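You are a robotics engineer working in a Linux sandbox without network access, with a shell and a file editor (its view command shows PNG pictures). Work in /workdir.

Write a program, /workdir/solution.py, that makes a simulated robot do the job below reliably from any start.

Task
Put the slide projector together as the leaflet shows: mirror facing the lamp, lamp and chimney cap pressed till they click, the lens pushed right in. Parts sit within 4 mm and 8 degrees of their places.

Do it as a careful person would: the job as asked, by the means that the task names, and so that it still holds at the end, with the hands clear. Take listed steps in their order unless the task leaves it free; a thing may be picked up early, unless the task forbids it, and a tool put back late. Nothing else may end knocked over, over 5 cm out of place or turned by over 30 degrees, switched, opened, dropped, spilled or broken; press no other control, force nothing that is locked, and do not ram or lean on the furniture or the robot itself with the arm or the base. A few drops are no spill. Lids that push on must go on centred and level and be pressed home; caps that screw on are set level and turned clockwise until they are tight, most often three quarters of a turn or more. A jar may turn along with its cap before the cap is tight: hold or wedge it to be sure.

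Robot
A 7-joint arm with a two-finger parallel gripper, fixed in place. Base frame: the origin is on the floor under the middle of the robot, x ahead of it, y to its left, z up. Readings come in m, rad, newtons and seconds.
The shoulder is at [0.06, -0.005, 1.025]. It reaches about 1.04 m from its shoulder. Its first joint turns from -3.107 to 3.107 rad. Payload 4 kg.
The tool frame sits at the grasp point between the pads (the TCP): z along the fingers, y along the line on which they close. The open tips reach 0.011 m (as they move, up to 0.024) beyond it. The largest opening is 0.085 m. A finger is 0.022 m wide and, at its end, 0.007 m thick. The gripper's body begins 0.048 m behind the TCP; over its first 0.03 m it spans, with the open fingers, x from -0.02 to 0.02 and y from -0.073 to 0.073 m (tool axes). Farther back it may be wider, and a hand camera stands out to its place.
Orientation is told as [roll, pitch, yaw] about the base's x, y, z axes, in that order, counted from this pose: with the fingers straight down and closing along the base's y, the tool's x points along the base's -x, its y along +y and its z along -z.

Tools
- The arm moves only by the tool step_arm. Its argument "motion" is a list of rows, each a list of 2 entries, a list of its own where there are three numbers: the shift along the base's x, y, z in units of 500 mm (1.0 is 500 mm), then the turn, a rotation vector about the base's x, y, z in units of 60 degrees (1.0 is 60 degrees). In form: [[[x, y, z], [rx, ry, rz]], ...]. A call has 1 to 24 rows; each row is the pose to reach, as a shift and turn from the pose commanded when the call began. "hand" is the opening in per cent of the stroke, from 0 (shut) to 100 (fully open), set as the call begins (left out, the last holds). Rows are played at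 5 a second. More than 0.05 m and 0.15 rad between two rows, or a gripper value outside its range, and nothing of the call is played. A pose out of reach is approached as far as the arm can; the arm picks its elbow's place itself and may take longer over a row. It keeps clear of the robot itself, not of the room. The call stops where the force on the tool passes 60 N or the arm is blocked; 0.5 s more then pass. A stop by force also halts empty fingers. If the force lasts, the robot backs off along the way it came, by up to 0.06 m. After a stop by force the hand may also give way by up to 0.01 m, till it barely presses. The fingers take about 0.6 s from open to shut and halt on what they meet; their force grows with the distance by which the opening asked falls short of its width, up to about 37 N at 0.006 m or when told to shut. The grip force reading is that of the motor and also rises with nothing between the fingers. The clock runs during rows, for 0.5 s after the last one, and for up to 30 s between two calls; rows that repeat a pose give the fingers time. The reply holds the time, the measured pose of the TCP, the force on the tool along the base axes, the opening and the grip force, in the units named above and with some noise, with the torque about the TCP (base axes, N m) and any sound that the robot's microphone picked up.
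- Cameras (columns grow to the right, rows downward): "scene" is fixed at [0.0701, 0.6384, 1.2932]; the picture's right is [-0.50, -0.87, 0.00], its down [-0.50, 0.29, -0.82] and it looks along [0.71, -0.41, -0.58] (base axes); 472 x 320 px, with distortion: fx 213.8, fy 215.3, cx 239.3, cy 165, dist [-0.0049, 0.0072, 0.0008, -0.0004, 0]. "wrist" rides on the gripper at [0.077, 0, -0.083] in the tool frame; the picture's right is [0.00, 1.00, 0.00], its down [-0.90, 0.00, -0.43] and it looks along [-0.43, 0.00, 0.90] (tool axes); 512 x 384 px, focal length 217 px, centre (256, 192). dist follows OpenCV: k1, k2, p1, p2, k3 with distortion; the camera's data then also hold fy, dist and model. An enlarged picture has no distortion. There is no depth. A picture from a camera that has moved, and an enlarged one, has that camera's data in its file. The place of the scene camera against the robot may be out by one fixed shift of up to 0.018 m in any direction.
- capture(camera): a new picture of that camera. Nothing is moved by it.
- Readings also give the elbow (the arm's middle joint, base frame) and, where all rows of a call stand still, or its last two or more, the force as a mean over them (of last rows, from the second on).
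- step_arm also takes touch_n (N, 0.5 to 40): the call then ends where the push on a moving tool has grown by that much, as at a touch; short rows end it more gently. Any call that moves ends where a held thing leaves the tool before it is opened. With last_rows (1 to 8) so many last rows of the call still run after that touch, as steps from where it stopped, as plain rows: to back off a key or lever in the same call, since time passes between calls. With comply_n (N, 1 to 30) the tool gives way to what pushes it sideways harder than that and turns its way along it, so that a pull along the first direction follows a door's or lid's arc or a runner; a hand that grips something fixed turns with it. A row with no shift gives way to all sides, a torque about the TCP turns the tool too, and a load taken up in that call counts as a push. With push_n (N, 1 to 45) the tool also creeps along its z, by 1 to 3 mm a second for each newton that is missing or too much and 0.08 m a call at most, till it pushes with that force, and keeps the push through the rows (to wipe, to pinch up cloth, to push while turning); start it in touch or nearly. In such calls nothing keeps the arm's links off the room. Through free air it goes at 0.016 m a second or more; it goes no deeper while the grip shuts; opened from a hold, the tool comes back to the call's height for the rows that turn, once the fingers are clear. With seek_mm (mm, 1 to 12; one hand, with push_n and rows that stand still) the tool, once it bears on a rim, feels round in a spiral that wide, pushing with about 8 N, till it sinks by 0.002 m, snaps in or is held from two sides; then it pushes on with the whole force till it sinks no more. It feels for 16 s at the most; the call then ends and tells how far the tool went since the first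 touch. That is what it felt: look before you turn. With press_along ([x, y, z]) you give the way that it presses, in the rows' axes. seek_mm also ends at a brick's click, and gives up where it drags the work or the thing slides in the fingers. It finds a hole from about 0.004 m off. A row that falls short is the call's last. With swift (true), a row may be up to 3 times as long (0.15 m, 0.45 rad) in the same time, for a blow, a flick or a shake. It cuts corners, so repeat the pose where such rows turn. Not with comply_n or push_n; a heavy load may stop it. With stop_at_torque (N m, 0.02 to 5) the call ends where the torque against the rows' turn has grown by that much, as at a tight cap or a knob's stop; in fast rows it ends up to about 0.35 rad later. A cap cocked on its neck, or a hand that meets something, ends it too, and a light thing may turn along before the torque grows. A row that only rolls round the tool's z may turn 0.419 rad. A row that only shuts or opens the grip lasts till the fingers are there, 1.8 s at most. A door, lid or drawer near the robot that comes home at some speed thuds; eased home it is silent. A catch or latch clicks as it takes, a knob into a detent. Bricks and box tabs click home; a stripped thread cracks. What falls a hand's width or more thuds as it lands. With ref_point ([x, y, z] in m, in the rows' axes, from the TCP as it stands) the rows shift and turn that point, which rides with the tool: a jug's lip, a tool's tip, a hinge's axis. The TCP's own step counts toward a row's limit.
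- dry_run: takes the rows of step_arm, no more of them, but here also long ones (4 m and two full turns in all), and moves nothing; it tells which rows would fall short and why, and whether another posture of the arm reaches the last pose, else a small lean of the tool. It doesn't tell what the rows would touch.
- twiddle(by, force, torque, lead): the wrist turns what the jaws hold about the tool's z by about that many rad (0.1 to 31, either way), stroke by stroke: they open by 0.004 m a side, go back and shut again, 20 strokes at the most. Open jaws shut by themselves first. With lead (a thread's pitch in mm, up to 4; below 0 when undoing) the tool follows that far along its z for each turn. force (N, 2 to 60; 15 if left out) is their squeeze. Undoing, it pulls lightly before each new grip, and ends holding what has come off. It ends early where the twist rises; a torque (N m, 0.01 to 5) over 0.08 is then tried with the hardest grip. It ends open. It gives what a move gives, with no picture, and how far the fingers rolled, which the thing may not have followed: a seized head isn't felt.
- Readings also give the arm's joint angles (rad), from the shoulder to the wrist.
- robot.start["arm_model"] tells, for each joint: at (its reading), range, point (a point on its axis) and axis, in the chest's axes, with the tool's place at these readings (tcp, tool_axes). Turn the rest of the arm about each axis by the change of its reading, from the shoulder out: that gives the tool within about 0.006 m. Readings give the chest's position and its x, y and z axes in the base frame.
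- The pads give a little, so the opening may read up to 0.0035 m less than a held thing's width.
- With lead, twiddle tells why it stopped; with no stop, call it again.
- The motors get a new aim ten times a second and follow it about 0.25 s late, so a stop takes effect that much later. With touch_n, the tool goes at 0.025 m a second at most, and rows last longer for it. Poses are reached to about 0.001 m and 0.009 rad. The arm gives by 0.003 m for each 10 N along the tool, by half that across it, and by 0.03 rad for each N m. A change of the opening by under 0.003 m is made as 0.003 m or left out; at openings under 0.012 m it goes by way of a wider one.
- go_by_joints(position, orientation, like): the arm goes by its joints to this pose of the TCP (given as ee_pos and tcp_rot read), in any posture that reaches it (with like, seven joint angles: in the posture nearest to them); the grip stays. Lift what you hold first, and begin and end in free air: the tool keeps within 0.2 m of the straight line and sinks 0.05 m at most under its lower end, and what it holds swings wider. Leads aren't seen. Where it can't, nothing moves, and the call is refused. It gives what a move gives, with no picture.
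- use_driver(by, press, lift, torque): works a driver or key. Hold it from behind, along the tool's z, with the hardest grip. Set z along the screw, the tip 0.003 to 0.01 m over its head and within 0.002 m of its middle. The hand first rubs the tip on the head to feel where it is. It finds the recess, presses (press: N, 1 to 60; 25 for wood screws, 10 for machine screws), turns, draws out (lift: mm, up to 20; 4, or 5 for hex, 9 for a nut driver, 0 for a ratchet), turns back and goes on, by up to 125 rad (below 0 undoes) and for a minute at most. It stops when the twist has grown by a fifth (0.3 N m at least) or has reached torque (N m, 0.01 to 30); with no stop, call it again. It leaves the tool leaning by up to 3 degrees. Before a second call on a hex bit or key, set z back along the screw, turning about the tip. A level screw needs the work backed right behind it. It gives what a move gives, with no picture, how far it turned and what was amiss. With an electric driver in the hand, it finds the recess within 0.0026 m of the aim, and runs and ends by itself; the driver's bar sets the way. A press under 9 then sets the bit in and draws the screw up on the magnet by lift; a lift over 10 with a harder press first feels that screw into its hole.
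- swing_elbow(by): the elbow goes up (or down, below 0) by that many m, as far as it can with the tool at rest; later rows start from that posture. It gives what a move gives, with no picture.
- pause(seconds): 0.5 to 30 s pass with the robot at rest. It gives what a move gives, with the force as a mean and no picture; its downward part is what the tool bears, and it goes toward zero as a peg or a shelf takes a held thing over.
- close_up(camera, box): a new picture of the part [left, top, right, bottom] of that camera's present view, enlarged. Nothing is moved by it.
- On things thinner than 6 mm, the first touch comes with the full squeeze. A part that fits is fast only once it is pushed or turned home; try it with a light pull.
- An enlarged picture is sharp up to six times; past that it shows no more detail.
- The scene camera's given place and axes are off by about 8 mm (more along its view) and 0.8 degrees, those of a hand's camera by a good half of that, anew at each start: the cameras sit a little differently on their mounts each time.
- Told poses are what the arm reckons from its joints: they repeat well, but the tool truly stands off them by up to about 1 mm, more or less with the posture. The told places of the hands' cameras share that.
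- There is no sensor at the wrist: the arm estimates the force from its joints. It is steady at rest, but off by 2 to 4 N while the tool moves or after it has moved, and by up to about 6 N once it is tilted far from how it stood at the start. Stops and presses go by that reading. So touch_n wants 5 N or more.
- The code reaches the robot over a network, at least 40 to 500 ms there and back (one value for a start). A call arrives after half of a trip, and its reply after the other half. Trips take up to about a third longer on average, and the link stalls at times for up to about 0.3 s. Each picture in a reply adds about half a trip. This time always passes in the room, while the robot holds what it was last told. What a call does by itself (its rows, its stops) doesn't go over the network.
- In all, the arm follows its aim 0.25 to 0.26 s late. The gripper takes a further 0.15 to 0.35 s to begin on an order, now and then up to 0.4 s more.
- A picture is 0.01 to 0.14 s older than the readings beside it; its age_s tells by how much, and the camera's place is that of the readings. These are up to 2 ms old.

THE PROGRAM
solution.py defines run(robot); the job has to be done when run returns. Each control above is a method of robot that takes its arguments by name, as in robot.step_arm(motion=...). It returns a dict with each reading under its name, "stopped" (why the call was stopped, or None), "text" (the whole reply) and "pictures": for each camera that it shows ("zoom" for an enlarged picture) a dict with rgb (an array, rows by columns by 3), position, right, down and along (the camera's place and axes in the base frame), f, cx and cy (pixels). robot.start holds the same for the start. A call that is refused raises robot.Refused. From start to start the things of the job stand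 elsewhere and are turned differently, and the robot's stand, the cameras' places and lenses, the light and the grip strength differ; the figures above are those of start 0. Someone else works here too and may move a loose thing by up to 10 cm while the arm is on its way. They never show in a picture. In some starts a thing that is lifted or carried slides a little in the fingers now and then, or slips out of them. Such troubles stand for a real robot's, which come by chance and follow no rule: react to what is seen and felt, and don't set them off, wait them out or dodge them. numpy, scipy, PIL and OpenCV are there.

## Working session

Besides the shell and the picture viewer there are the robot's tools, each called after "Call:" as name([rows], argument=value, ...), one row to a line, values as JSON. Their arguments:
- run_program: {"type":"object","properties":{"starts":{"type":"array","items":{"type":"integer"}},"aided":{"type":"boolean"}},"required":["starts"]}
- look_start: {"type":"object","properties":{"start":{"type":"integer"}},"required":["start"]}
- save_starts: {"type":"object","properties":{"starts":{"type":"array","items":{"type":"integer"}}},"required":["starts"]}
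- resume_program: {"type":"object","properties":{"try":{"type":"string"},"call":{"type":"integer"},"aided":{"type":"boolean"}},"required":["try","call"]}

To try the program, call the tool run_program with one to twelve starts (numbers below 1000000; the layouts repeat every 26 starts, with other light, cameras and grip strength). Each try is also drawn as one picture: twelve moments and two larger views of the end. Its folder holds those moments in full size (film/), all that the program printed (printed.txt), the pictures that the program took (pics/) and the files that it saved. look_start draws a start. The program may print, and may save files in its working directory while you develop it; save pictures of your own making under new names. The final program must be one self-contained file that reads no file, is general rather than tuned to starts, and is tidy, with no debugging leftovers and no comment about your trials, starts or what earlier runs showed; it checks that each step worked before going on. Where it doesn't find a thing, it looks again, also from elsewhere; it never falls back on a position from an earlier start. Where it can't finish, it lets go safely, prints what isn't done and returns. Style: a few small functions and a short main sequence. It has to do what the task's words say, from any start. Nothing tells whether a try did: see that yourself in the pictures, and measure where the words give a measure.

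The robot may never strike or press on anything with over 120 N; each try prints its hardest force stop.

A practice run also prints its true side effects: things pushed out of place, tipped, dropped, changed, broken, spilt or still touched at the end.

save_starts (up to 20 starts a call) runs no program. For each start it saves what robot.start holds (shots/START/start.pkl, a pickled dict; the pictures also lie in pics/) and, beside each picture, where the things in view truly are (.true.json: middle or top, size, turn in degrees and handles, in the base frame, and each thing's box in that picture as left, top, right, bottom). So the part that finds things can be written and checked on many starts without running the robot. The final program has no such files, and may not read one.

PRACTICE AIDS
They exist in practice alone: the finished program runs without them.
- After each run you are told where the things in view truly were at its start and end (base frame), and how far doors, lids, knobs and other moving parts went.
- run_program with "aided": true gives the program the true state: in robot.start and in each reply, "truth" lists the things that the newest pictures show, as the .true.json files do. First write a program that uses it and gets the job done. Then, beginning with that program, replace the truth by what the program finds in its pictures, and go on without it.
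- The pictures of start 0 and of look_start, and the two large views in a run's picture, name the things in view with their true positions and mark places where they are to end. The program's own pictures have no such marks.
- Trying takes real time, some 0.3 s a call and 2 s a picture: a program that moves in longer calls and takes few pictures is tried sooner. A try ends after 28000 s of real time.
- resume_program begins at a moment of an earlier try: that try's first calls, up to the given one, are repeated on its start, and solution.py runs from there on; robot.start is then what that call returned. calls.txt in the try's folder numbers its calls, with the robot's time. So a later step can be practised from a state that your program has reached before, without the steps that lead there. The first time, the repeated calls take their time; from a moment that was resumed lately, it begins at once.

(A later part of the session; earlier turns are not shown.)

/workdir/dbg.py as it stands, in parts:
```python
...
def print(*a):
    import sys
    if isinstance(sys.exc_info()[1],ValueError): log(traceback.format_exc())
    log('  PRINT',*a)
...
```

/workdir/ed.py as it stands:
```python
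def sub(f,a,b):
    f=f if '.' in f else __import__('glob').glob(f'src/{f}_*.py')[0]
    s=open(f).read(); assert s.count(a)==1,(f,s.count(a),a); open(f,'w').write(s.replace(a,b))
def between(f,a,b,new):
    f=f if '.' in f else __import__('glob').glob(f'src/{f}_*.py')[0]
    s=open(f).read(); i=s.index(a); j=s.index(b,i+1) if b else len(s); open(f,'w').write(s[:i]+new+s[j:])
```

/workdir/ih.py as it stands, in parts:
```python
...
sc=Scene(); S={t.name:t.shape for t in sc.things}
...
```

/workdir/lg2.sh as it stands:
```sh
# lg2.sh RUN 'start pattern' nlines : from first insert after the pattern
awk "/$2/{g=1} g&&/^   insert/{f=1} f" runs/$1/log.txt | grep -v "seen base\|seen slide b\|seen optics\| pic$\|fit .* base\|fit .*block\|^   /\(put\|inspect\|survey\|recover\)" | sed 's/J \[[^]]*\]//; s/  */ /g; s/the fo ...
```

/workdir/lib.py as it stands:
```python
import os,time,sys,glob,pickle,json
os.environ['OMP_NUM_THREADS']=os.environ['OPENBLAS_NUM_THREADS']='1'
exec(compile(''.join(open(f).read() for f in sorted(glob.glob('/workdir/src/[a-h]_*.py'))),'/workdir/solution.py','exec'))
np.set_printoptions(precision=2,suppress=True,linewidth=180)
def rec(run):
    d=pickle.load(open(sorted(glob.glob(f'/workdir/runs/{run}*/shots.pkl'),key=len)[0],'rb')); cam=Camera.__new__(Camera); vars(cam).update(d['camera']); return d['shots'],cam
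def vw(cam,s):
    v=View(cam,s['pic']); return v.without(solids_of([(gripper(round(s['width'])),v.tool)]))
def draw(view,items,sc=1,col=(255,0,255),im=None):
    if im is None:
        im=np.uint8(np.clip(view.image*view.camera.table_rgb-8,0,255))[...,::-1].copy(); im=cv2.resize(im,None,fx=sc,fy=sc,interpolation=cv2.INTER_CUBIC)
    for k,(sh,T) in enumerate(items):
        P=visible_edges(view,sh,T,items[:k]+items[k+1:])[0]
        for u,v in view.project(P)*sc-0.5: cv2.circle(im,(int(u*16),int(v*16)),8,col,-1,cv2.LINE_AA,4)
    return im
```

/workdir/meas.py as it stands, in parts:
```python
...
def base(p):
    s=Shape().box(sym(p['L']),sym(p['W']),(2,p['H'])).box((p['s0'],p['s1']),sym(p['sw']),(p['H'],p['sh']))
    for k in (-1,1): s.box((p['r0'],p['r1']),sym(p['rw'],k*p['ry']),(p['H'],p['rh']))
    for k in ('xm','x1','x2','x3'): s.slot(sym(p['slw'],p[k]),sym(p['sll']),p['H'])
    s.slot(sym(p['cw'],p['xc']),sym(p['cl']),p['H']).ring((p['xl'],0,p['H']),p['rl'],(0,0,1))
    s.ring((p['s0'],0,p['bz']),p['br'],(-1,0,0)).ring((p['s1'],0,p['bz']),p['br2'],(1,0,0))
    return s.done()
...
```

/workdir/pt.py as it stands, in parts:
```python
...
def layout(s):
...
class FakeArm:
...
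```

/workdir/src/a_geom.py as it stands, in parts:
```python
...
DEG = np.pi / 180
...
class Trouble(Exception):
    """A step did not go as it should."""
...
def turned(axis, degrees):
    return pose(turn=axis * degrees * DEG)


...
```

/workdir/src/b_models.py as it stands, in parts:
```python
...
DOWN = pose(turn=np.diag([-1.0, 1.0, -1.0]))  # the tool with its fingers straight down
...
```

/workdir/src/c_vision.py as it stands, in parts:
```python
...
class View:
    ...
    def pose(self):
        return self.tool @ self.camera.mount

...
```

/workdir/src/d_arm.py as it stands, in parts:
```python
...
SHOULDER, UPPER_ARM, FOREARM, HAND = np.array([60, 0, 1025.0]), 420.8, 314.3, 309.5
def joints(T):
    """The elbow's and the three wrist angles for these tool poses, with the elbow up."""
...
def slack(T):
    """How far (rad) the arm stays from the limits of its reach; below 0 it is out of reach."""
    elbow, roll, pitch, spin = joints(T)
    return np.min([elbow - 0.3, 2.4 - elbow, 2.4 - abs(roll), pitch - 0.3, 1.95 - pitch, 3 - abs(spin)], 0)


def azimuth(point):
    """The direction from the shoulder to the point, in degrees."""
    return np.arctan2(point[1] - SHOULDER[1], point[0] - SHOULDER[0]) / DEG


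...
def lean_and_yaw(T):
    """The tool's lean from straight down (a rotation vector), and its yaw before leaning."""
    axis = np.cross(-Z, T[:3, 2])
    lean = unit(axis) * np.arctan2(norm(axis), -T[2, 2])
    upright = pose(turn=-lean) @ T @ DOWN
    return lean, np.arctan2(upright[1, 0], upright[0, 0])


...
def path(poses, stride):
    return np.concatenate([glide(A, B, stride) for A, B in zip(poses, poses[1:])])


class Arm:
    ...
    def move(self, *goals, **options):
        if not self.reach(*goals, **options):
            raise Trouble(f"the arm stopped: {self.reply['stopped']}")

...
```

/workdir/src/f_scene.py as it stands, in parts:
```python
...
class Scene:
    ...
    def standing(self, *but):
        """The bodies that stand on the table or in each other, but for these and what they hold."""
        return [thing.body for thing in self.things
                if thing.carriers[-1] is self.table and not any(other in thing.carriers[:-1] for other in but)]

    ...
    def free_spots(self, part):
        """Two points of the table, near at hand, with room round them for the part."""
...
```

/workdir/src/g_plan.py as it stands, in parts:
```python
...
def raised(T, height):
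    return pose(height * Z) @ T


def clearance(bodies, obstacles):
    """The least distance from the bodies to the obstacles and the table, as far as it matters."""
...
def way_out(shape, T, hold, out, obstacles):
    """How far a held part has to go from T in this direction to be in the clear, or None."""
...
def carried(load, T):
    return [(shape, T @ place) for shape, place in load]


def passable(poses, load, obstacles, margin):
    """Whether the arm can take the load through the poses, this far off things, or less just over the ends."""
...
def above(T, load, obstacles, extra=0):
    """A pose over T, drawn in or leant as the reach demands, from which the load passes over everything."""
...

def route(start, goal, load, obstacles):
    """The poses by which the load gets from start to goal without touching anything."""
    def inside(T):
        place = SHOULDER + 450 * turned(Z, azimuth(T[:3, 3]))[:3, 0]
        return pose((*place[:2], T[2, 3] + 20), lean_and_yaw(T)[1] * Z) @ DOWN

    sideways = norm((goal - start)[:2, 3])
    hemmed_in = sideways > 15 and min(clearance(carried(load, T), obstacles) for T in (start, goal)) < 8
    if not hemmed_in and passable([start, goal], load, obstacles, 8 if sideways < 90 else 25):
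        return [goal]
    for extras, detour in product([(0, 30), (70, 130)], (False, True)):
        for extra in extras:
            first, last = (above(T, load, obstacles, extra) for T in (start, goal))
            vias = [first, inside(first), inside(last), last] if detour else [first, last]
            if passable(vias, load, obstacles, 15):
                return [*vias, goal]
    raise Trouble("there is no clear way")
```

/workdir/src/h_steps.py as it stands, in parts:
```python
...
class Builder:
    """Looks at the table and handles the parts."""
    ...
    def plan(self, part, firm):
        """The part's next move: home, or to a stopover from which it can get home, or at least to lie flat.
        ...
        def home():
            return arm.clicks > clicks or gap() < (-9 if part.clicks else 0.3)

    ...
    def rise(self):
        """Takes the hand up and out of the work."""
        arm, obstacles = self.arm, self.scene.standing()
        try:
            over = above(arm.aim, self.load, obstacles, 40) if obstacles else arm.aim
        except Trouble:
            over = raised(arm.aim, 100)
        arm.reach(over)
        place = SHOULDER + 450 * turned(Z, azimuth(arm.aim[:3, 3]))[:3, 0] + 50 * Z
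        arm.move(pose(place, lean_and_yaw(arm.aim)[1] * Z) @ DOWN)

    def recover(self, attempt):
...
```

```bash
cd /workdir && cat pt.py && cat mk.sh && cat > t10.py <<'E'
import pt; from pt import *
s=int(sys.argv[1])
b=Builder.__new__(Builder); b.scene=sc=layout(s); b.arm=arm=FakeArm(); b.whim=0
for part in sc.parts[:5]: part.holder,part.place=part.home.holder,part.home.place
part=sc.parts[5]
print('hood',part.pose[:3,3].round(),'base',sc.base.pose[:3,3].round(), sc.free_spots(part))
p=b.plan(part,True) or b.plan(part,False)
h,seat,_=p; A=part.pose@h.tool; G=seat.pose; arm.width=h.width; arm.pose=A; part.holder,part.place=arm,inv(h.tool)
A=raised(A,way_out(part.shape,part.pose,h,Z,sc.standing())); H=pose(seat.out*way_out(part.shape,G,h,seat.out,sc.standing()))@G@h.tool
def d(T): l,y=lean_and_yaw(T); return T[:3,3].round(),(l/DEG).round(),round(y/DEG),np.round(joints(T),2),round(float(slack(T)),2)
print(d(A)); print(d(H))
O=above(H,b.load,sc.standing()); print(d(O))
for e in (0,30,70,130):
    f,l=(above(T,b.load,sc.standing(),e) for T in (A,O)); print(e,d(f),d(l)); P=path([f,l],12); print(slack(P).min(), np.round(joints(P[np.argmin(slack(P))]),2), min(clearance(carried(b.load,T),sc.standing()) for T in P))
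E
python3 t10.py 10
```

```text
# offline planning test over the 26 layouts
from lib import *
def layout(s):
    T={}
    for k in (s,s+26):
        for c in ['scene','wrist']:
            f=f'shots/{k}/pics/000_{c}.true.json'
            if os.path.exists(f):
                for t in json.load(open(f))['things']: T[t['name']]=t
    sc=Scene(); P={t.name:t for t in sc.things}
    def on(n): t=T[n]; return pose((t['centre'][0]*1e3,t['centre'][1]*1e3,TABLE))@turned(Z,t['yaw'])
    P['base'].settle(on('projector base'),sc.table); P['hood'].settle(on('lamp hood'),sc.table); P['chimney cap'].settle(on('chimney cap'),sc.table)
    P['lamp'].settle(on('projector lamp')@turned(Z,LF)@resting(LAMP,LYING[0]),sc.table)
    P['optics block'].settle(on('lamp mirror')@pose(34*X),sc.table); P['slide block'].settle(on('projection lens')@pose(-66*X),sc.table)
    far=max(T['projector base']['centre'][0]*1e3+220,T['chimney cap']['centre'][0]*1e3+80)
    P['leaflet'].settle(on('projector leaflet')@turned(Z,90)@pose(-97*X) if 'projector leaflet' in T else pose((far,T['projector base']['centre'][1]*1e3,TABLE)),sc.table)
    sc.top=np.uint8((GRID[...,0]>430)&(GRID[...,0]<1100)&(abs(GRID[...,1])<600))
    return sc
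class FakeArm:
    def __init__(s): s.pose=s.aim=pose((500,0,1000))@turned(Z,180)@DOWN; s.width=85
LF=90
if __name__=='__main__':
  for s in [int(a) for a in sys.argv[1:]] or range(26):
    b=Builder.__new__(Builder); b.scene=sc=layout(s); b.arm=arm=FakeArm(); b.whim=0; o=f'{s:2d}'; t0=time.time()
    def go(T): route(arm.aim,T,b.load,sc.standing()); arm.pose=arm.aim=T
    for part in sc.parts:
      tag=''
      for rep in range(3):
        if part.holder is part.home.holder: break
        p=b.plan(part,True)
        if not p and part.shape is LENS:
            try: b.hold_on(sc.base,Grip((108,0,76),51.2,8,ACROSS)); tag+='D'
            except Trouble: tag+='D!'
            sc.base.settle(pose(-35*X)@sc.base.pose); p=b.plan(part,True)
        p=p or b.plan(part,False)
        if p:
            h,seat,_=p; A=part.pose@h.tool; G=seat.pose; out=seat.out
            tag+='%d/%d'%(np.degrees(np.arccos(min(1,-A[2,2])))+.5,np.degrees(np.arccos(min(1,-(G@h.tool)[2,2])))+.5)+('' if h.cost==0 else f'c{h.cost*100:.0f}')+('>' if seat.holder is not part.home.holder else 't' if part.twins!=ROUND and not np.allclose(seat.place[:3,:3],part.home.place[:3,:3]) else '')
            try:
                arm.width=opening(A,h.width,sc.standing()); A30=pose(30*approach(A))@A; go(above(A30,b.load,sc.standing())); go(A30)
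                arm.width=h.width; arm.pose=A; part.holder,part.place=arm,inv(h.tool)
                arm.pose=arm.aim=raised(A,way_out(part.shape,part.pose,h,Z,sc.standing()))
                H=pose(out*way_out(part.shape,G,h,out,sc.standing()))@G@h.tool
                go(above(H,b.load,sc.standing())); go(H); arm.pose=arm.aim=raised(G@h.tool,35)
            except Trouble as e: tag+='!'+str(e)[9:16]
        else: tag='NONE'; seat=part.home
        part.holder,part.place=seat.holder,seat.place
      o+=f' {tag:8s}'
    print(o,round(time.time()-t0),flush=True)
cat src/[a-h]_*.py "$@" > solution.py; python3 -m py_compile solution.py
hood [804. 480. 740.] base [529. 168. 740.] (array([ 543., -326.,  740.]), array([ 543., -452.,  740.]))
(array([761., 483., 857.]), array([ -3., -45.,   0.]), 176, array([ 0.66, -0.79,  0.86, -1.28]), 0.36)
(array([ 543., -409.,  857.]), array([-45.,   0.,   0.]), 90, array([ 1.58, -1.17,  0.8 , -2.09]), 0.5)
(array([ 543., -409.,  936.]), array([-45.,   0.,   0.]), 90, array([ 1.53, -1.02,  0.88, -1.87]), 0.58)
0 (array([761., 483., 936.]), array([ -3., -45.,   0.]), 176, array([ 0.57, -0.71,  0.99, -1.14]), 0.27) (array([ 543., -409.,  936.]), array([-45.,   0.,   0.]), 90, array([ 1.53, -1.02,  0.88, -1.87]), 0.58)
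0.32961438874998433 [ 0.63 -0.71  0.97 -1.17] -37.94633819316023
30 (array([761., 483., 966.]), array([ -3., -45.,   0.]), 176, array([ 0.51, -0.67,  1.05, -1.08]), 0.21) (array([ 543., -409.,  966.]), array([-45.,   0.,   0.]), 90, array([ 1.5 , -0.97,  0.92, -1.79]), 0.62)
0.27050952195385486 [ 0.57 -0.68  1.03 -1.11] -29.849241745414595
70 (array([ 761.,  483., 1010.]), array([ -0., -49.,   0.]), 176, array([ 0.63, -0.73,  0.95, -1.15]), 0.33) (array([ 543., -409., 1006.]), array([-45.,   0.,   0.]), 90, array([ 1.44, -0.91,  0.98, -1.69]), 0.68)
0.38423668093552127 [ 0.68 -0.73  0.94 -1.17] -16.998412024373806
130 (array([ 761.,  483., 1070.]), array([ -0., -49.,   0.]), 176, array([ 0.44, -0.66,  1.1 , -1.  ]), 0.14) (array([ 543., -409., 1066.]), array([-45.,   0.,   0.]), 90, array([ 1.34, -0.84,  1.08, -1.54]), 0.78)
0.2052003014990253 [ 0.51 -0.66  1.09 -1.03] 0.7451783953500382
```

```bash
cd /workdir && cat > e22.py <<'E'
from ed import *
between('g','def route(',None,'''def drawn_in(T, share):
    """T, brought near to the robot, with this share of its lean."""
    lean, yaw = lean_and_yaw(T)
    place = SHOULDER + (450 + 130 * share * norm(lean)) * turned(Z, azimuth(T[:3, 3]))[:3, 0]
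    return pose((*place[:2], T[2, 3] + 20), share * lean) @ pose(turn=yaw * Z) @ DOWN


def route(start, goal, load, obstacles):
    """The poses by which the load gets from start to goal without touching anything, tilted as little as may be."""
    sideways = norm((goal - start)[:2, 3])
    hemmed_in = sideways > 15 and min(clearance(carried(load, T), obstacles) for T in (start, goal)) < 8
    if not hemmed_in and passable([start, goal], load, obstacles, 8 if sideways < 90 else 25):
        return [goal]
    for extras, share in product([(0, 30), (70, 130)], (None, 1, 0)):
        for extra in extras:
            first, last = (above(T, load, obstacles, extra) for T in (start, goal))
            vias = [first, last] if share is None else [first, drawn_in(first, share), drawn_in(last, share), last]
            if passable(vias, load, obstacles, 15):
                return [*vias, goal]
    raise Trouble("there is no clear way")
''')
sub('h','''        place = SHOULDER + 450 * turned(Z, azimuth(arm.aim[:3, 3]))[:3, 0] + 50 * Z
        arm.move(pose(place, lean_and_yaw(arm.aim)[1] * Z) @ DOWN)
''','''        arm.move(drawn_in(raised(arm.aim, SHOULDER[2] + 30 - arm.aim[2, 3]), 0))
''')
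E
python3 e22.py && sh mk.sh dbg.py && cat lib.py | head -20; (python3 pt3.py 0 1 2 3 4 5 6 7 8 9 10 11 12 > p1.txt &  python3 pt3.py 13 14 15 16 17 18 19 20 21 22 23 24 25 > p2.txt; wait; cat p1.txt p2.txt)
```

```text
import os,time,sys,glob,pickle,json
os.environ['OMP_NUM_THREADS']=os.environ['OPENBLAS_NUM_THREADS']='1'
exec(compile(''.join(open(f).read() for f in sorted(glob.glob('/workdir/src/[a-h]_*.py'))),'/workdir/solution.py','exec'))
np.set_printoptions(precision=2,suppress=True,linewidth=180)
def rec(run):
    d=pickle.load(open(sorted(glob.glob(f'/workdir/runs/{run}*/shots.pkl'),key=len)[0],'rb')); cam=Camera.__new__(Camera); vars(cam).update(d['camera']); return d['shots'],cam
def vw(cam,s):
    v=View(cam,s['pic']); return v.without(solids_of([(gripper(round(s['width'])),v.tool)]))
def draw(view,items,sc=1,col=(255,0,255),im=None):
    if im is None:
        im=np.uint8(np.clip(view.image*view.camera.table_rgb-8,0,255))[...,::-1].copy(); im=cv2.resize(im,None,fx=sc,fy=sc,interpolation=cv2.INTER_CUBIC)
    for k,(sh,T) in enumerate(items):
        P=visible_edges(view,sh,T,items[:k]+items[k+1:])[0]
        for u,v in view.project(P)*sc-0.5: cv2.circle(im,(int(u*16),int(v*16)),8,col,-1,cv2.LINE_AA,4)
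    return im
 0 hood:c62,3v5 firs:c22,3v0 seco:c0,1v0 1
 1 hood:c220>,3v14 hood:c0,3v0 firs:c22,3v5 seco:c0,1v4 3
 2 hood:c62,3v5 firs:c22,3v4 seco:c0,1v4 1
 3 hood:c50,3v5 firs:c22,3v0 seco:c0,3v0 1
 4 hood:c0,3v0 firs:c22,3v0 seco:c0,3v0 1
 5 hood:c50,3v0 firs:c22,3v0 seco:c0,1v0 1
 6 hood:c220>,3v0 hood:c0,3v7 firs:c22,3v0 seco:c0,3v0 6
 7 hood:c0,3v3 firs:c22,3v0 seco:c0,3v0 1
 8 hood:c21>,3v0 hood:c0,3v0 firs:c22,1v0 seco:c0,1v0 3
 9 hood:c220>,3v12 hood:c0,3v0 firs:c22,1v0 seco:c0,3v0 3
10 hood:c220>,5v12 hood:c0,3v0 firs:c22,3v0 seco:c0,3v0 5
11 hood:c70,3v11 firs:c22,3v0 seco:c0,3v0 1
12 hood:c0,3v13 firs:c22,3v0 seco:c0,1v0 1
13 hood:c0,3v0 firs:c22,1v0 seco:c0,1v0 1
14 hood:c70,3v3 firs:c22,1v0 seco:c0,1v0 1
15 hood:c0,3v0 firs:c22,1v0 seco:c0,1v0 1
16 hood:c0,3v18 firs:c22,3v10 seco:c0,1v10 1
17 hood:c220>,3v6 hood:c0,3v0 firs:c22,3v0 seco:c0,1v0 3
18 hood:c228>,! hood:c0,3v0 firs:c22,3v0 seco:c0,3v0 3
19 NONE firs:c22,3v0 seco:c0,1v0 60
20 hood:c0,3v0 firs:c22,3v0 seco:c0,1v0 1
21 hood:c50,3v5 firs:c22,3v0 seco:c0,3v0 1
22 hood:c0>,3v19 hood:c0,3v0 firs:c0>,1v0 firs:c22,3v5 seco:c0>,1v0 seco:c22,1v6 4
23 hood:c62>,5v35 hood:c0,3v8 firs:c22t,3v6 seco:c200>,1v5 seco:c0,3v6 11
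24 hood:c0,3v11 firs:c22,3v0 seco:c0,1v0 1
25 hood:c50,3v15 firs:c22,3v0 seco:c0,1v0 1
```

```bash
cd /workdir && cat > t19.py <<'E'
import pt; from pt import *
s=int(sys.argv[1])
b=Builder.__new__(Builder); b.scene=sc=layout(s); b.arm=arm=FakeArm(); b.whim=0
for part in sc.parts[:5]: part.holder,part.place=part.home.holder,part.home.place
part=sc.parts[5]
for t in sc.things:
    if t.holder is sc.table: print(t.name,t.pose[:3,3].round(),round(np.degrees(np.arctan2(t.pose[1,0],t.pose[0,0]))))
E
python3 t19.py 19; python3 t19.py 18; ls -d runs/*start{19,45,71,97} 2>/dev/null; for r in $(ls -d runs/0[34]*start{19,45,71,97} 2>/dev/null); do echo $r; grep -m3 -i "leaflet" $r/log.txt | cut -c1-200; sh lg2.sh $r '== hood' 12 | cut -c1-180; done
```

```text
base [674.  64. 740.] -61
leaflet [906.  64. 740.] 0
slide block [ 630. -235.  740.] -69
optics block [533. 326. 740.] -92
hood [883. 309. 740.] 172
chimney cap [ 826. -119.  740.] 95
base [624.  86. 740.] 128
leaflet [879.  86. 740.] 0
slide block [ 576. -187.  740.] -93
optics block [665. 359. 740.] -84
hood [953. 366. 740.] -22
chimney cap [799.  53. 740.] 170
runs/026_start19
runs/032_start45
runs/036_start71
runs/040_start97
runs/032_start45
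    find leaflet 1 True 0.38 level  2.4s
    find leaflet 0 True 0.55 level  0.3s
    find leaflet 0 True 0.60 level err [-22.1  10.5   0.6] yaw 90.4 tilt 0.2/0 0.2s
runs/036_start71
    find leaflet 1 True 0.47 level  2.2s
    find leaflet 0 True 0.55 level  0.3s
    find leaflet 0 True 0.60 level err [-24.   10.3   0.7] yaw 90.2 tilt 0.1/0 0.2s
runs/040_start97
    find leaflet 1 True 0.55 level  2.6s
    find leaflet 0 True 0.54 level  0.3s
    find leaflet 0 True 0.61 level err [-23.5   8.7   0.5] yaw 89.7 tilt 0.0/0 0.2sawk: fatal: cannot open file `runs/runs/032_start45/log.txt' for reading: No such file or directory
awk: fatal: cannot open file `runs/runs/036_start71/log.txt' for reading: No such file or directory
awk: fatal: cannot open file `runs/runs/040_start97/log.txt' for reading: No such file or directory
```

```bash
cd /workdir && cat lg2.sh; for r in 036_start71 040_start97; do echo $r; sh lg2.sh $r '== hood' 14 | cut -c1-200; done; cat dbg.py | head -120
```

```text
# lg2.sh RUN 'start pattern' nlines : from first insert after the pattern
awk "/$2/{g=1} g&&/^   insert/{f=1} f" runs/$1/log.txt | grep -v "seen base\|seen slide b\|seen optics\| pic$\|fit .* base\|fit .*block\|^   /\(put\|inspect\|survey\|recover\)" | sed 's/J \[[^]]*\]//; s/  */ /g; s/the force on the tool changed.*//' | cut -c1-170 | head -$3
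036_start71
 insert
 #141 297.4s 2 touch_n=7 [647.6 111.9 857.3] [ -0. 46. -61.] F [-0.6 -0.2 0.4] w 42.0 stopped in row 2: 
 #142 299.6s 8 push_n=10 [647.9 111.9 857.3] [ -0. 46. -61.] F [-2.5 -0.8 7.2] w 42.0 
 #143 301.8s 8 push_n=20 [648.1 111.8 857.1] [ 0. 46. -61.] F [-3.5 -2.7 19.5] w 42.0 
 #144 303.4s 5 push_n=6 [648.1 111.6 857.1] [ 0. 46. -61.] F [ 0.3 -0.1 3. ] w 42.0 
 /insert [0.9 0.6 0.4]
 #145 305.7s 2 hand=65.7 [648.1 111.6 857. ] [ 0. 46. -61.] F [-1.7 -0.7 0.6] w 56.3 
 #146 307.2s 5 [647.7 111.9 894.8] [ 0. 46. -61.] F [-2.3 -2.4 -1.9] w 56.3 
 inspect
 fit 0.43 [-0. 0.3 0.5 1.1 1. 0.2] 166 hood
 fit 0.49 [ 1.6 -0.6 -1.4 -1.2 -1.2 -0.3] 188 hood
 fit 0.45 [ 0.3 -0.3 -1.3 -1.2 -0.5 -0.2] 188 hood
 seen hood err [-1. 1.5 -1.4] yaw -0.5 tilt 1.7/0 0.7s
 INSTALLED hood [ 1.3 -0.8 1.7] False
040_start97
 insert
 #137 285.9s 2 touch_n=7 [657.8 92.8 825.9] [ -0. 44. -62.] F [-1.3 -1.5 2.9] w 80.0 
 /insert [0.5 0. 0.6]
 #138 287.9s 2 hand=100.0 [657.7 92.6 825.5] [ -0. 44. -62.] F [-0.4 -0.3 -0.3] w 85.3 
 #139 289.4s 5 [658. 93. 864.2] [ -1. 44. -62.] F [-1.4 1.4 -0.6] w 85.3 
 inspect
 fit 0.59 [-0.2 0.7 -0.3 1.3 0.5 -0.2] 239 hood
 fit 0.57 [ 0. 0.6 -0.2 1.1 0.2 -0.1] 239 hood
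 seen hood err [-0.8 -1.8 -0.9] yaw -0.1 tilt 1.4/0 0.6s
 INSTALLED hood [ 0.3 -0.4 1.3] False
== chimney cap (499s real)
 plan chimney cap True (48, 0.0, array([ 0.3, -0. , -1. ]), 'hood', np.float64(0.2)) 0.2s
 pick
 #141 294.2s 13 [746.6 -23.1 888.5] [ -11. 13. -132.] F [-0.6 -1.1 0.6] w 85.3 


# ======== debug harness
import builtins, pickle, time, traceback, os
_log=open('log.txt','w'); _t0=time.time()
np.set_printoptions(precision=1,suppress=True,linewidth=200)
def log(*a): builtins.print(*a,file=_log,flush=True)
D=SimpleNamespace(truth=[],n=0,shots=[],b=None,view=None,calls=0)
TN={'base':'projector base','leaflet':'projector leaflet','hood':'lamp hood','lamp':'projector lamp','mirror':'lamp mirror','lens':'projection lens','rear condenser':'condenser lens','front condenser':'condenser lens','first slide':'mountain slide','second slide':'mountain slide'}
def terr(th):
    c=[t for t in D.truth if t['name']==TN.get(th.name,th.name)]
    if not c or not th.carriers[-1]: return ''
    m=apply(th.pose,th.shape.middle); t=min(c,key=lambda t:norm(np.array(t['centre'])*1e3-m))
    yw=np.degrees(np.arctan2(th.pose[1,0],th.pose[0,0]))
    return f"err {m-np.array(t['centre'])*1e3} yaw {(yw-t['yaw']+180)%360-180:.1f} tilt {np.degrees(np.arccos(min(1,th.pose[2,2]))):.1f}/{t['tilt']}"
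class Spy:
    def __init__(s,r): s._r=r; s.start=r.start; s.Refused=r.Refused
    def __getattr__(s,name):
        def call(**k):
            r=getattr(s._r,name)(**k); D.calls+=1
            if r.get('pictures'):
                D.truth=r.get('truth') or []; p=list(r['pictures'].values())[0]
                D.shots.append(dict(call=D.calls,pic=p,truth=D.truth,width=D.b.arm.width,tool=D.b.arm.pose))
                log(f'  #{D.calls} pic', *[l for l in r['text'].split('\n') if 'heard' in l])
            else:
                skip=('time_s','ee_pos','tcp_rot','contact_force','torque','grip_width','grasp_force','joint angles','elbow','chest position','chest axes','mean force')
                extra=[l for l in r['text'].split('\n') if l.split(':')[0] not in skip and not l.startswith('joints allow')]
                o={a:(np.round(b,1) if not isinstance(b,str) else b) for a,b in k.items() if a not in('motion','position','orientation','like','press_along')}
                log(f"  #{D.calls} {r['time_s']}s {name if name!='step_arm' else len(k['motion'])}",*[f'{a}={b}' for a,b in o.items()],np.array(r['ee_pos'])*1e3,np.degrees(r['tcp_rot']).round(),'F',np.array(r['contact_force']),'w',round(r['grip_width']*1e3,1),'J',np.array(r['joint angles']),*extra)
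            return r
        return call
def wrap(cls,name,after=None,before=None):
    f=getattr(cls,name)
    def g(self,*a,**k):
        if before: before(self,*a)
        t=time.process_time(); r=f(self,*a,**k)
        if after: after(self,r,time.process_time()-t,*a)
        return r
    setattr(cls,name,g)
_fit=fit; D.finds=[]; D.merits=[]
def fit(views,shape,T,freedom,others=(),tries=4,widths=(1,)):
    r=_fit(views,shape,T,freedom,others,tries,widths)
    if len(widths)>1 and (widths[1]==3 or r.agreement>D.last+0.2):
        D.last=r.agreement
        D.shots[-1].setdefault('fits',[]).append((getattr(D,'what',''),T,r[0],r.agreement,freedom))
        log(f'      fit {r.agreement:.2f}',change(T,r[0])*[1,1,1,57.3,57.3,57.3],r.count,D.what)
    return r
_merit=merit
def merit(views,shape,seen):
    r=_merit(views,shape,seen); D.merits.append((r,seen)); D.merit=r; return r
def _state():
    if D.shots: D.shots[-1]['things']={t.name:(t.pose,getattr(t.holder,'name','arm' if t.holder is D.b.arm else 'table')) for t in D.b.scene.things if t.carriers[-1]}; D.shots[-1]['mount']=D.b.camera.mount
def _vb(self,views,th,*a): D.verbose=1; D.what=th.name; _state()
def _va(self,r,t,view,th,*a): D.verbose=0; log(f'    seen {th.name}',terr(th),f'{t:.1f}s'); _state()
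wrap(Scene,'follow',_va,_vb)
def _true_in_hand(th):
    c=[t for t in D.truth if t['name']==TN.get(th.name,th.name)]
    if not c: return ''
    m=apply(th.pose,th.shape.middle); t=min(c,key=lambda t:norm(np.array(t['centre'])*1e3-m))
    return np.array(apply(inv(D.b.arm.pose),np.array(t['centre'])*1e3))
def _hb(self,views,exp): D.what=self.held.name; _state()
def _ha(self,r,t,views,exp):
    th=self.held; tr=_true_in_hand(th); _state()
    if len(tr): log(f'    hold {th.name} slid',tr-apply(exp,th.shape.middle),'err',apply(th.place,th.shape.middle)-tr,terr(th)[-24:])
wrap(Builder,'check_hold',_ha,_hb)
_vi=View.__init__
def _vinit(self,cam,pic): _vi(self,cam,pic); self.call=next((s['call'] for s in D.shots if s['pic'] is pic),None)
View.__init__=_vinit
def _fb(sc,views,th):
    D.merits=[]; D.merit=0; D.lost=not th.holder
    D.finds.append(dict(name=th.name,call=D.calls,views=[(v.call,np.packbits(v.clear)) for v in views],top=sc.top,mount=D.b.camera.mount,rgb=D.b.camera.table_rgb,
        state={t.name:(getattr(t.holder,'name','arm' if t.holder is D.b.arm else 'table' if t.holder else None),t.place,t.level,None,t.clicked) for t in sc.things}))
def _fa(sc,r,t,views,th):
    if r:
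        calls=[v.call for v in views]; D.truth=[x for s in D.shots if s['call'] in calls for x in s['truth']]
    log(f'    find {th.name} {int(D.lost)} {r} {D.merit:.2f}',getattr(th.holder,'name','level' if th.level else 'LOOSE') if r else '',terr(th) if r else '',f'{t:.1f}s')
wrap(Scene,'find',_fa,_fb)
wrap(Builder,'get_bearings',lambda s,r,t: log('   mount',change(s.camera.told,s.camera.mount)*[1,1,1,573,573,573],s.scene.base.pose[:3,3]))
wrap(Builder,'plan',lambda s,r,t,part,firm: log(f'   plan {part.name} {firm}',r and (r.hold.width,r.hold.cost,r.hold.tool[:3,2].round(2),getattr(r.seat.holder,'name','table'),round(r.cost,2)),f'{t:.1f}s'))
wrap(Builder,'install',lambda s,r,t,part: log(f'  INSTALLED {part.name}',D.mis,part.clicked),lambda s,part: log(f'== {part.name}  ({time.time()-_t0:.0f}s real)'))
for _n in ('look_over','pick','put','insert','press','survey','recover','pinch','draw_base_nearer','inspect'):
    if hasattr(Builder,_n): wrap(Builder,_n,(lambda n: lambda s,r,t,*a: log(f'   /{n}',np.array(a[0].misfit) if a and n in('insert','press','pinch') else ''))(_n),(lambda n: lambda s,*a: log(f'   {n}'))(_n))
wrap(Builder,'inspect',lambda s,r,t,p: setattr(D,'mis',np.array(p.misfit)))
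def print(*a):
    import sys
    if isinstance(sys.exc_info()[1],ValueError): log(traceback.format_exc())
    log('  PRINT',*a)
_init=Builder.__init__
def _i(self,robot): D.b=self; _init(self,robot)
Builder.__init__=_i
_ti=Trouble.__init__
def _tinit(self,*a): log('  !! TROUBLE',*a); _ti(self,*a)
Trouble.__init__=_tinit
_run=run
def run(robot):
    try: _run(Spy(robot))
    except Exception: log(traceback.format_exc()); builtins.print('CRASH',traceback.format_exc()[-60:])
    finally:
        log(f'end {time.time()-_t0:.0f}s real, cpu {time.process_time():.0f} rss {__import__("resource").getrusage(0).ru_maxrss//1024}')
        pickle.dump(dict(shots=D.shots,finds=D.finds,camera=D.b.camera and vars(D.b.camera)),open('shots.pkl','wb'))
```

Call:
run_program(starts=[131,136,140,147,148,149,152,153,139,138], aided=true)

```text
start 131: the program ran to its end; ended at 706 s after 305 calls; force stops 0; side effects: none; picture: runs/041_start131/film.png
truly, at the start (base frame, m): projector base middle [0.676, 0.098, 0.782], turned 21.0 degrees; lamp mirror middle [0.496, 0.372, 0.779], turned -88.0 degrees; condenser lens middle [0.494, 0.41, 0.779], turned -88.0 degrees; heat filter middle [0.498, 0.296, 0.779], turned -88.0 degrees; condenser lens middle [0.497, 0.334, 0.779], turned -88.0 degrees; lamp hood middle [0.837, 0.453, 0.785], turned -104.0 degrees; slide carrier middle [0.612, -0.06, 0.773], turned -68.0 degrees; mountain slide middle [0.639, -0.098, 0.769], turned -68.0 degrees; mountain slide middle [0.653, -0.133, 0.769], turned -68.0 degrees; projection lens middle [0.674, -0.187, 0.781], turned -68.0 degrees; projector lamp middle [0.64, 0.228, 0.752], turned 83.0 degrees; chimney cap middle [0.814, -0.126, 0.751], turned 76.0 degrees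; slide block middle [0.65, -0.125, 0.754], turned -68.0 degrees
truly, at the end (base frame, m): projector base middle [0.676, 0.098, 0.782], turned 21.0 degrees; lamp hood middle [0.641, 0.084, 0.809], turned 21.0 degrees; slide carrier middle [0.748, 0.092, 0.777], turned 21.0 degrees; mountain slide middle [0.737, 0.121, 0.794], turned 21.0 degrees; mountain slide middle [0.76, 0.063, 0.794], turned 21.0 degrees; projection lens middle [0.782, 0.139, 0.793], turned 21.0 degrees; chimney cap middle [0.614, 0.074, 0.858], turned -33.0 degrees; slide block middle [0.65, -0.125, 0.754], turned -68.0 degrees; optics block middle [0.496, 0.338, 0.75], turned -88.0 degrees

start 136: the program ran to its end; ended at 582 s after 268 calls; force stops 0; side effects: none; picture: runs/041_start136/film.png
truly, at the start (base frame, m): projector base middle [0.613, 0.039, 0.782], turned 123.0 degrees; lamp mirror middle [0.452, 0.335, 0.779], turned -100.0 degrees; condenser lens middle [0.458, 0.372, 0.779], turned -100.0 degrees; heat filter middle [0.439, 0.26, 0.779], turned -100.0 degrees; condenser lens middle [0.445, 0.297, 0.779], turned -100.0 degrees; lamp hood middle [0.85, 0.333, 0.785], turned -126.0 degrees; slide carrier middle [0.468, -0.208, 0.773], turned -85.0 degrees; mountain slide middle [0.483, -0.252, 0.769], turned -85.0 degrees; mountain slide middle [0.487, -0.29, 0.769], turned -85.0 degrees; projection lens middle [0.492, -0.347, 0.781], turned -85.0 degrees; projector lamp middle [0.617, 0.276, 0.753], turned 153.0 degrees; chimney cap middle [0.619, -0.253, 0.751], turned 138.0 degrees; optics block middle [0.446, 0.301, 0.75], turned -100.0 degrees
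truly, at the end (base frame, m): projector base middle [0.613, 0.039, 0.782], turned 123.0 degrees; heat filter middle [0.615, 0.037, 0.784], turned 123.0 degrees; condenser lens middle [0.599, 0.061, 0.784], turned 123.0 degrees; lamp hood middle [0.633, 0.008, 0.809], turned 123.0 degrees; slide carrier middle [0.603, 0.11, 0.777], turned 123.0 degrees; mountain slide middle [0.577, 0.093, 0.794], turned 123.0 degrees; mountain slide middle [0.629, 0.127, 0.794], turned 123.0 degrees; projection lens middle [0.551, 0.135, 0.793], turned 123.0 degrees; chimney cap middle [0.649, -0.017, 0.858], turned 129.0 degrees; optics block middle [0.446, 0.301, 0.75], turned -100.0 degrees; projector leaflet middle [0.85, -0.069, 0.873], turned -92.0 degrees

start 140: the program ran to its end; ended at 403 s after 156 calls; force stops 0; side effects: none; picture: runs/041_start140/film.png
truly, at the start (base frame, m): projector base middle [0.529, 0.168, 0.782], turned -107.0 degrees; lamp mirror middle [0.564, 0.51, 0.779], turned -89.0 degrees; condenser lens middle [0.563, 0.548, 0.779], turned -89.0 degrees; heat filter middle [0.565, 0.434, 0.779], turned -89.0 degrees; condenser lens middle [0.565, 0.472, 0.779], turned -89.0 degrees; lamp hood middle [0.804, 0.481, 0.785], turned -4.0 degrees; slide carrier middle [0.619, -0.065, 0.773], turned -54.0 degrees; mountain slide middle [0.655, -0.096, 0.769], turned -54.0 degrees; mountain slide middle [0.677, -0.126, 0.769], turned -54.0 degrees; projection lens middle [0.711, -0.172, 0.781], turned -54.0 degrees; projector lamp middle [0.497, 0.372, 0.753], turned -14.0 degrees; chimney cap middle [0.687, 0.132, 0.751], turned 100.0 degrees; slide block middle [0.672, -0.119, 0.754], turned -54.0 degrees
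truly, at the end (base frame, m): projector base middle [0.529, 0.168, 0.782], turned -107.0 degrees; lamp mirror middle [0.564, 0.51, 0.779], turned -89.0 degrees; condenser lens middle [0.563, 0.548, 0.779], turned -89.0 degrees; heat filter middle [0.565, 0.434, 0.779], turned -89.0 degrees; condenser lens middle [0.565, 0.472, 0.779], turned -89.0 degrees; lamp hood middle [0.804, 0.481, 0.785], turned -4.0 degrees; slide carrier middle [0.619, -0.065, 0.773], turned -54.0 degrees; mountain slide middle [0.655, -0.096, 0.769], turned -54.0 degrees; mountain slide middle [0.677, -0.126, 0.769], turned -54.0 degrees; projection lens middle [0.711, -0.172, 0.781], turned -54.0 degrees; projector lamp middle [0.497, 0.372, 0.753], turned -14.0 degrees; chimney cap middle [0.687, 0.132, 0.751], turned 100.0 degrees

start 147: the program ran to its end; ended at 654 s after 273 calls; force stops 0; side effects: none; picture: runs/041_start147/film.png
truly, at the start (base frame, m): projector base middle [0.668, 0.073, 0.782], turned -13.0 degrees; lamp mirror middle [0.563, 0.426, 0.779], turned -89.0 degrees; condenser lens middle [0.562, 0.464, 0.779], turned -89.0 degrees; heat filter middle [0.564, 0.35, 0.779], turned -89.0 degrees; condenser lens middle [0.563, 0.388, 0.779], turned -89.0 degrees; lamp hood middle [0.829, 0.434, 0.785], turned 62.0 degrees; slide carrier middle [0.494, -0.097, 0.773], turned -94.0 degrees; mountain slide middle [0.502, -0.143, 0.769], turned -94.0 degrees; mountain slide middle [0.5, -0.181, 0.769], turned -94.0 degrees; projection lens middle [0.496, -0.238, 0.781], turned -94.0 degrees; projector lamp middle [0.474, 0.257, 0.753], turned -25.0 degrees; chimney cap middle [0.689, -0.089, 0.751], turned -100.0 degrees; slide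 block middle [0.5, -0.172, 0.754], turned -94.0 degrees; optics block middle [0.563, 0.392, 0.75], turned -89.0 degrees
truly, at the end (base frame, m): projector base middle [0.668, 0.073, 0.782], turned -13.0 degrees; lamp hood middle [0.633, 0.081, 0.809], turned -13.0 degrees; slide carrier middle [0.725, 0.028, 0.777], turned -13.0 degrees; mountain slide middle [0.733, 0.058, 0.794], turned -13.0 degrees; mountain slide middle [0.719, -0.003, 0.794], turned -13.0 degrees; projection lens middle [0.78, 0.047, 0.793], turned -13.0 degrees; chimney cap middle [0.605, 0.087, 0.858], turned 98.0 degrees; slide block middle [0.5, -0.172, 0.754], turned -94.0 degrees

start 148: the program ran to its end; ended at 573 s after 234 calls; force stops 0; side effects: none; picture: runs/041_start148/film.png
truly, at the start (base frame, m): projector base middle [0.624, 0.085, 0.782], turned 128.0 degrees; lamp mirror middle [0.661, 0.392, 0.779], turned -84.0 degrees; condenser lens middle [0.657, 0.43, 0.779], turned -84.0 degrees; heat filter middle [0.669, 0.317, 0.779], turned -84.0 degrees; condenser lens middle [0.665, 0.355, 0.779], turned -84.0 degrees; lamp hood middle [0.953, 0.366, 0.785], turned -22.0 degrees; slide carrier middle [0.569, -0.112, 0.773], turned -93.0 degrees; mountain slide middle [0.578, -0.158, 0.769], turned -93.0 degrees; mountain slide middle [0.576, -0.196, 0.769], turned -93.0 degrees; projection lens middle [0.573, -0.254, 0.781], turned -93.0 degrees; projector lamp middle [0.564, 0.275, 0.753], turned -48.0 degrees; chimney cap middle [0.799, 0.053, 0.751], turned 170.0 degrees
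truly, at the end (base frame, m): projector base middle [0.624, 0.085, 0.782], turned 128.0 degrees; lamp mirror middle [0.685, 0.006, 0.784], turned 128.0 degrees; condenser lens middle [0.642, 0.061, 0.784], turned 128.0 degrees; heat filter middle [0.668, 0.318, 0.78], turned -83.0 degrees; condenser lens middle [0.791, 0.276, 0.744], turned 105.0 degrees; lamp hood middle [0.953, 0.366, 0.785], turned -22.0 degrees; slide carrier middle [0.569, -0.112, 0.773], turned -93.0 degrees; mountain slide middle [0.578, -0.158, 0.769], turned -93.0 degrees; mountain slide middle [0.576, -0.196, 0.769], turned -93.0 degrees; projection lens middle [0.573, -0.254, 0.781], turned -93.0 degrees; projector lamp middle [0.664, 0.033, 0.784], turned -146.0 degrees; chimney cap middle [0.799, 0.053, 0.751], turned 170.0 degrees; optics block middle [0.663, 0.358, 0.75], turned -83.0 degrees

start 149: the program ran to its end; ended at 591 s after 252 calls; force stops 0; side effects: none; picture: runs/041_start149/film.png
truly, at the start (base frame, m): projector base middle [0.674, 0.064, 0.782], turned -61.0 degrees; lamp mirror middle [0.534, 0.36, 0.779], turned -92.0 degrees; condenser lens middle [0.535, 0.398, 0.779], turned -92.0 degrees; heat filter middle [0.532, 0.284, 0.779], turned -92.0 degrees; condenser lens middle [0.533, 0.322, 0.779], turned -92.0 degrees; lamp hood middle [0.883, 0.309, 0.785], turned 172.0 degrees; slide carrier middle [0.593, -0.169, 0.773], turned -69.0 degrees; mountain slide middle [0.62, -0.208, 0.769], turned -69.0 degrees; mountain slide middle [0.633, -0.243, 0.769], turned -69.0 degrees; projection lens middle [0.654, -0.297, 0.781], turned -69.0 degrees; projector lamp middle [0.703, 0.283, 0.752], turned -157.0 degrees;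 chimney cap middle [0.826, -0.119, 0.751], turned 95.0 degrees
truly, at the end (base frame, m): projector base middle [0.674, 0.065, 0.782], turned -61.0 degrees; condenser lens middle [0.687, 0.042, 0.783], turned -61.0 degrees; lamp hood middle [0.657, 0.097, 0.809], turned -61.0 degrees; slide carrier middle [0.679, -0.008, 0.777], turned -61.0 degrees; mountain slide middle [0.705, 0.007, 0.794], turned -61.0 degrees; mountain slide middle [0.651, -0.022, 0.794], turned -61.0 degrees; projection lens middle [0.729, -0.035, 0.793], turned -61.0 degrees; chimney cap middle [0.643, 0.123, 0.858], turned 53.0 degrees; optics block middle [0.533, 0.326, 0.75], turned -92.0 degrees; slide block middle [0.63, -0.235, 0.754], turned -69.0 degrees

start 152: the program ran to its end; ended at 743 s after 345 calls; force stops 0; side effects: none; picture: runs/041_start152/film.png
truly, at the start (base frame, m): projector base middle [0.705, 0.034, 0.782], turned 12.0 degrees; lamp mirror middle [0.652, 0.371, 0.779], turned -69.0 degrees; condenser lens middle [0.639, 0.406, 0.779], turned -69.0 degrees; heat filter middle [0.679, 0.3, 0.779], turned -69.0 degrees; condenser lens middle [0.666, 0.335, 0.779], turned -69.0 degrees; lamp hood middle [0.843, 0.287, 0.785], turned -134.0 degrees; slide carrier middle [0.647, -0.19, 0.773], turned -81.0 degrees; mountain slide middle [0.665, -0.233, 0.769], turned -81.0 degrees; mountain slide middle [0.67, -0.271, 0.769], turned -81.0 degrees; projection lens middle [0.679, -0.327, 0.781], turned -81.0 degrees; projector lamp middle [0.712, 0.146, 0.753], turned -103.0 degrees; chimney cap middle [0.793, -0.163, 0.751], turned 170.0 degrees; slide block middle [0.669, -0.262, 0.754], turned -81.0 degrees
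truly, at the end (base frame, m): projector base middle [0.666, 0.03, 0.782], turned 13.0 degrees; lamp hood middle [0.631, 0.022, 0.809], turned 13.0 degrees; slide carrier middle [0.736, 0.015, 0.777], turned 13.0 degrees; mountain slide middle [0.73, 0.044, 0.794], turned 13.0 degrees; mountain slide middle [0.743, -0.016, 0.794], turned 13.0 degrees; projection lens middle [0.777, 0.055, 0.793], turned 12.0 degrees; chimney cap middle [0.602, 0.016, 0.858], turned -19.0 degrees

start 153: the program ran to its end; ended at 661 s after 304 calls; force stops 0; side effects: none; picture: runs/041_start153/film.png
truly, at the start (base frame, m): projector base middle [0.793, 0.04, 0.782], turned 161.0 degrees; lamp mirror middle [0.665, 0.285, 0.779], turned -90.0 degrees; condenser lens middle [0.666, 0.323, 0.779], turned -90.0 degrees; heat filter middle [0.665, 0.209, 0.779], turned -90.0 degrees; condenser lens middle [0.665, 0.247, 0.779], turned -90.0 degrees; lamp hood middle [0.736, 0.449, 0.785], turned 140.0 degrees; slide carrier middle [0.727, -0.267, 0.773], turned -125.0 degrees; mountain slide middle [0.71, -0.31, 0.769], turned -125.0 degrees; mountain slide middle [0.688, -0.341, 0.769], turned -125.0 degrees; projection lens middle [0.655, -0.388, 0.781], turned -125.0 degrees; projector lamp middle [0.569, 0.238, 0.752], turned -91.0 degrees; chimney cap middle [0.749, -0.171, 0.751], turned 13.0 degrees; optics block middle [0.665, 0.251, 0.75], turned -90.0 degrees
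truly, at the end (base frame, m): projector base middle [0.755, 0.038, 0.782], turned 163.0 degrees; heat filter middle [0.757, 0.038, 0.784], turned 163.0 degrees; condenser lens middle [0.73, 0.045, 0.784], turned 163.0 degrees; lamp hood middle [0.79, 0.027, 0.809], turned 163.0 degrees; slide carrier middle [0.7, 0.087, 0.777], turned 163.0 degrees; mountain slide middle [0.691, 0.057, 0.794], turned -17.0 degrees; mountain slide middle [0.709, 0.117, 0.794], turned 163.0 degrees; projection lens middle [0.645, 0.071, 0.793], turned 163.0 degrees; chimney cap middle [0.818, 0.019, 0.858], turned 128.0 degrees; optics block middle [0.665, 0.251, 0.75], turned -90.0 degrees

start 139: the program ran to its end; ended at 573 s after 267 calls; force stops 0; side effects: none; picture: runs/041_start139/film.png
truly, at the start (base frame, m): projector base middle [0.685, 0.089, 0.782], turned -166.0 degrees; lamp mirror middle [0.639, 0.383, 0.779], turned -113.0 degrees; condenser lens middle [0.654, 0.418, 0.779], turned -113.0 degrees; heat filter middle [0.609, 0.313, 0.779], turned -113.0 degrees; condenser lens middle [0.624, 0.348, 0.779], turned -113.0 degrees; lamp hood middle [0.828, 0.483, 0.785], turned -149.0 degrees; slide carrier middle [0.593, -0.118, 0.773], turned -78.0 degrees; mountain slide middle [0.613, -0.16, 0.769], turned -78.0 degrees; mountain slide middle [0.621, -0.197, 0.769], turned -78.0 degrees; projection lens middle [0.633, -0.253, 0.781], turned -78.0 degrees; projector lamp middle [0.51, 0.41, 0.752], turned 175.0 degrees; chimney cap middle [0.793, -0.038, 0.751], turned 103.0 degrees
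truly, at the end (base frame, m): projector base middle [0.685, 0.089, 0.782], turned -166.0 degrees; condenser lens middle [0.66, 0.082, 0.784], turned -166.0 degrees; lamp hood middle [0.721, 0.097, 0.809], turned -166.0 degrees; slide carrier middle [0.614, 0.103, 0.777], turned -166.0 degrees; mountain slide middle [0.621, 0.073, 0.794], turned -166.0 degrees; mountain slide middle [0.606, 0.134, 0.794], turned -166.0 degrees; projection lens middle [0.574, 0.062, 0.793], turned -166.0 degrees; chimney cap middle [0.75, 0.104, 0.858], turned -177.0 degrees; slide block middle [0.62, -0.189, 0.754], turned -78.0 degrees

start 138: the program ran to its end; ended at 681 s after 285 calls; force stops 0; side effects: none; picture: runs/041_start138/film.png
truly, at the start (base frame, m): projector base middle [0.713, 0.076, 0.782], turned -98.0 degrees; lamp mirror middle [0.571, 0.328, 0.779], turned -91.0 degrees; condenser lens middle [0.571, 0.366, 0.779], turned -91.0 degrees; heat filter middle [0.57, 0.252, 0.779], turned -91.0 degrees; condenser lens middle [0.57, 0.29, 0.779], turned -91.0 degrees; lamp hood middle [0.803, 0.343, 0.785], turned 52.0 degrees; slide carrier middle [0.579, -0.311, 0.773], turned -74.0 degrees; mountain slide middle [0.602, -0.352, 0.769], turned -74.0 degrees; mountain slide middle [0.613, -0.388, 0.769], turned -74.0 degrees; projection lens middle [0.629, -0.443, 0.781], turned -74.0 degrees; projector lamp middle [0.578, -0.017, 0.753], turned 134.0 degrees; chimney cap middle [0.741, -0.147, 0.751], turned -141.0 degrees; optics block middle [0.57, 0.294, 0.75], turned -91.0 degrees
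truly, at the end (base frame, m): projector base middle [0.713, 0.076, 0.782], turned -98.0 degrees; condenser lens middle [0.71, 0.05, 0.784], turned -98.0 degrees; lamp hood middle [0.719, 0.113, 0.809], turned -98.0 degrees; slide carrier middle [0.673, 0.015, 0.777], turned -98.0 degrees; mountain slide middle [0.704, 0.011, 0.794], turned -98.0 degrees; mountain slide middle [0.643, 0.02, 0.794], turned -98.0 degrees; projection lens middle [0.697, -0.038, 0.793], turned -98.0 degrees; chimney cap middle [0.723, 0.142, 0.858], turned -3.0 degrees; optics block middle [0.57, 0.294, 0.75], turned -91.0 degrees
```

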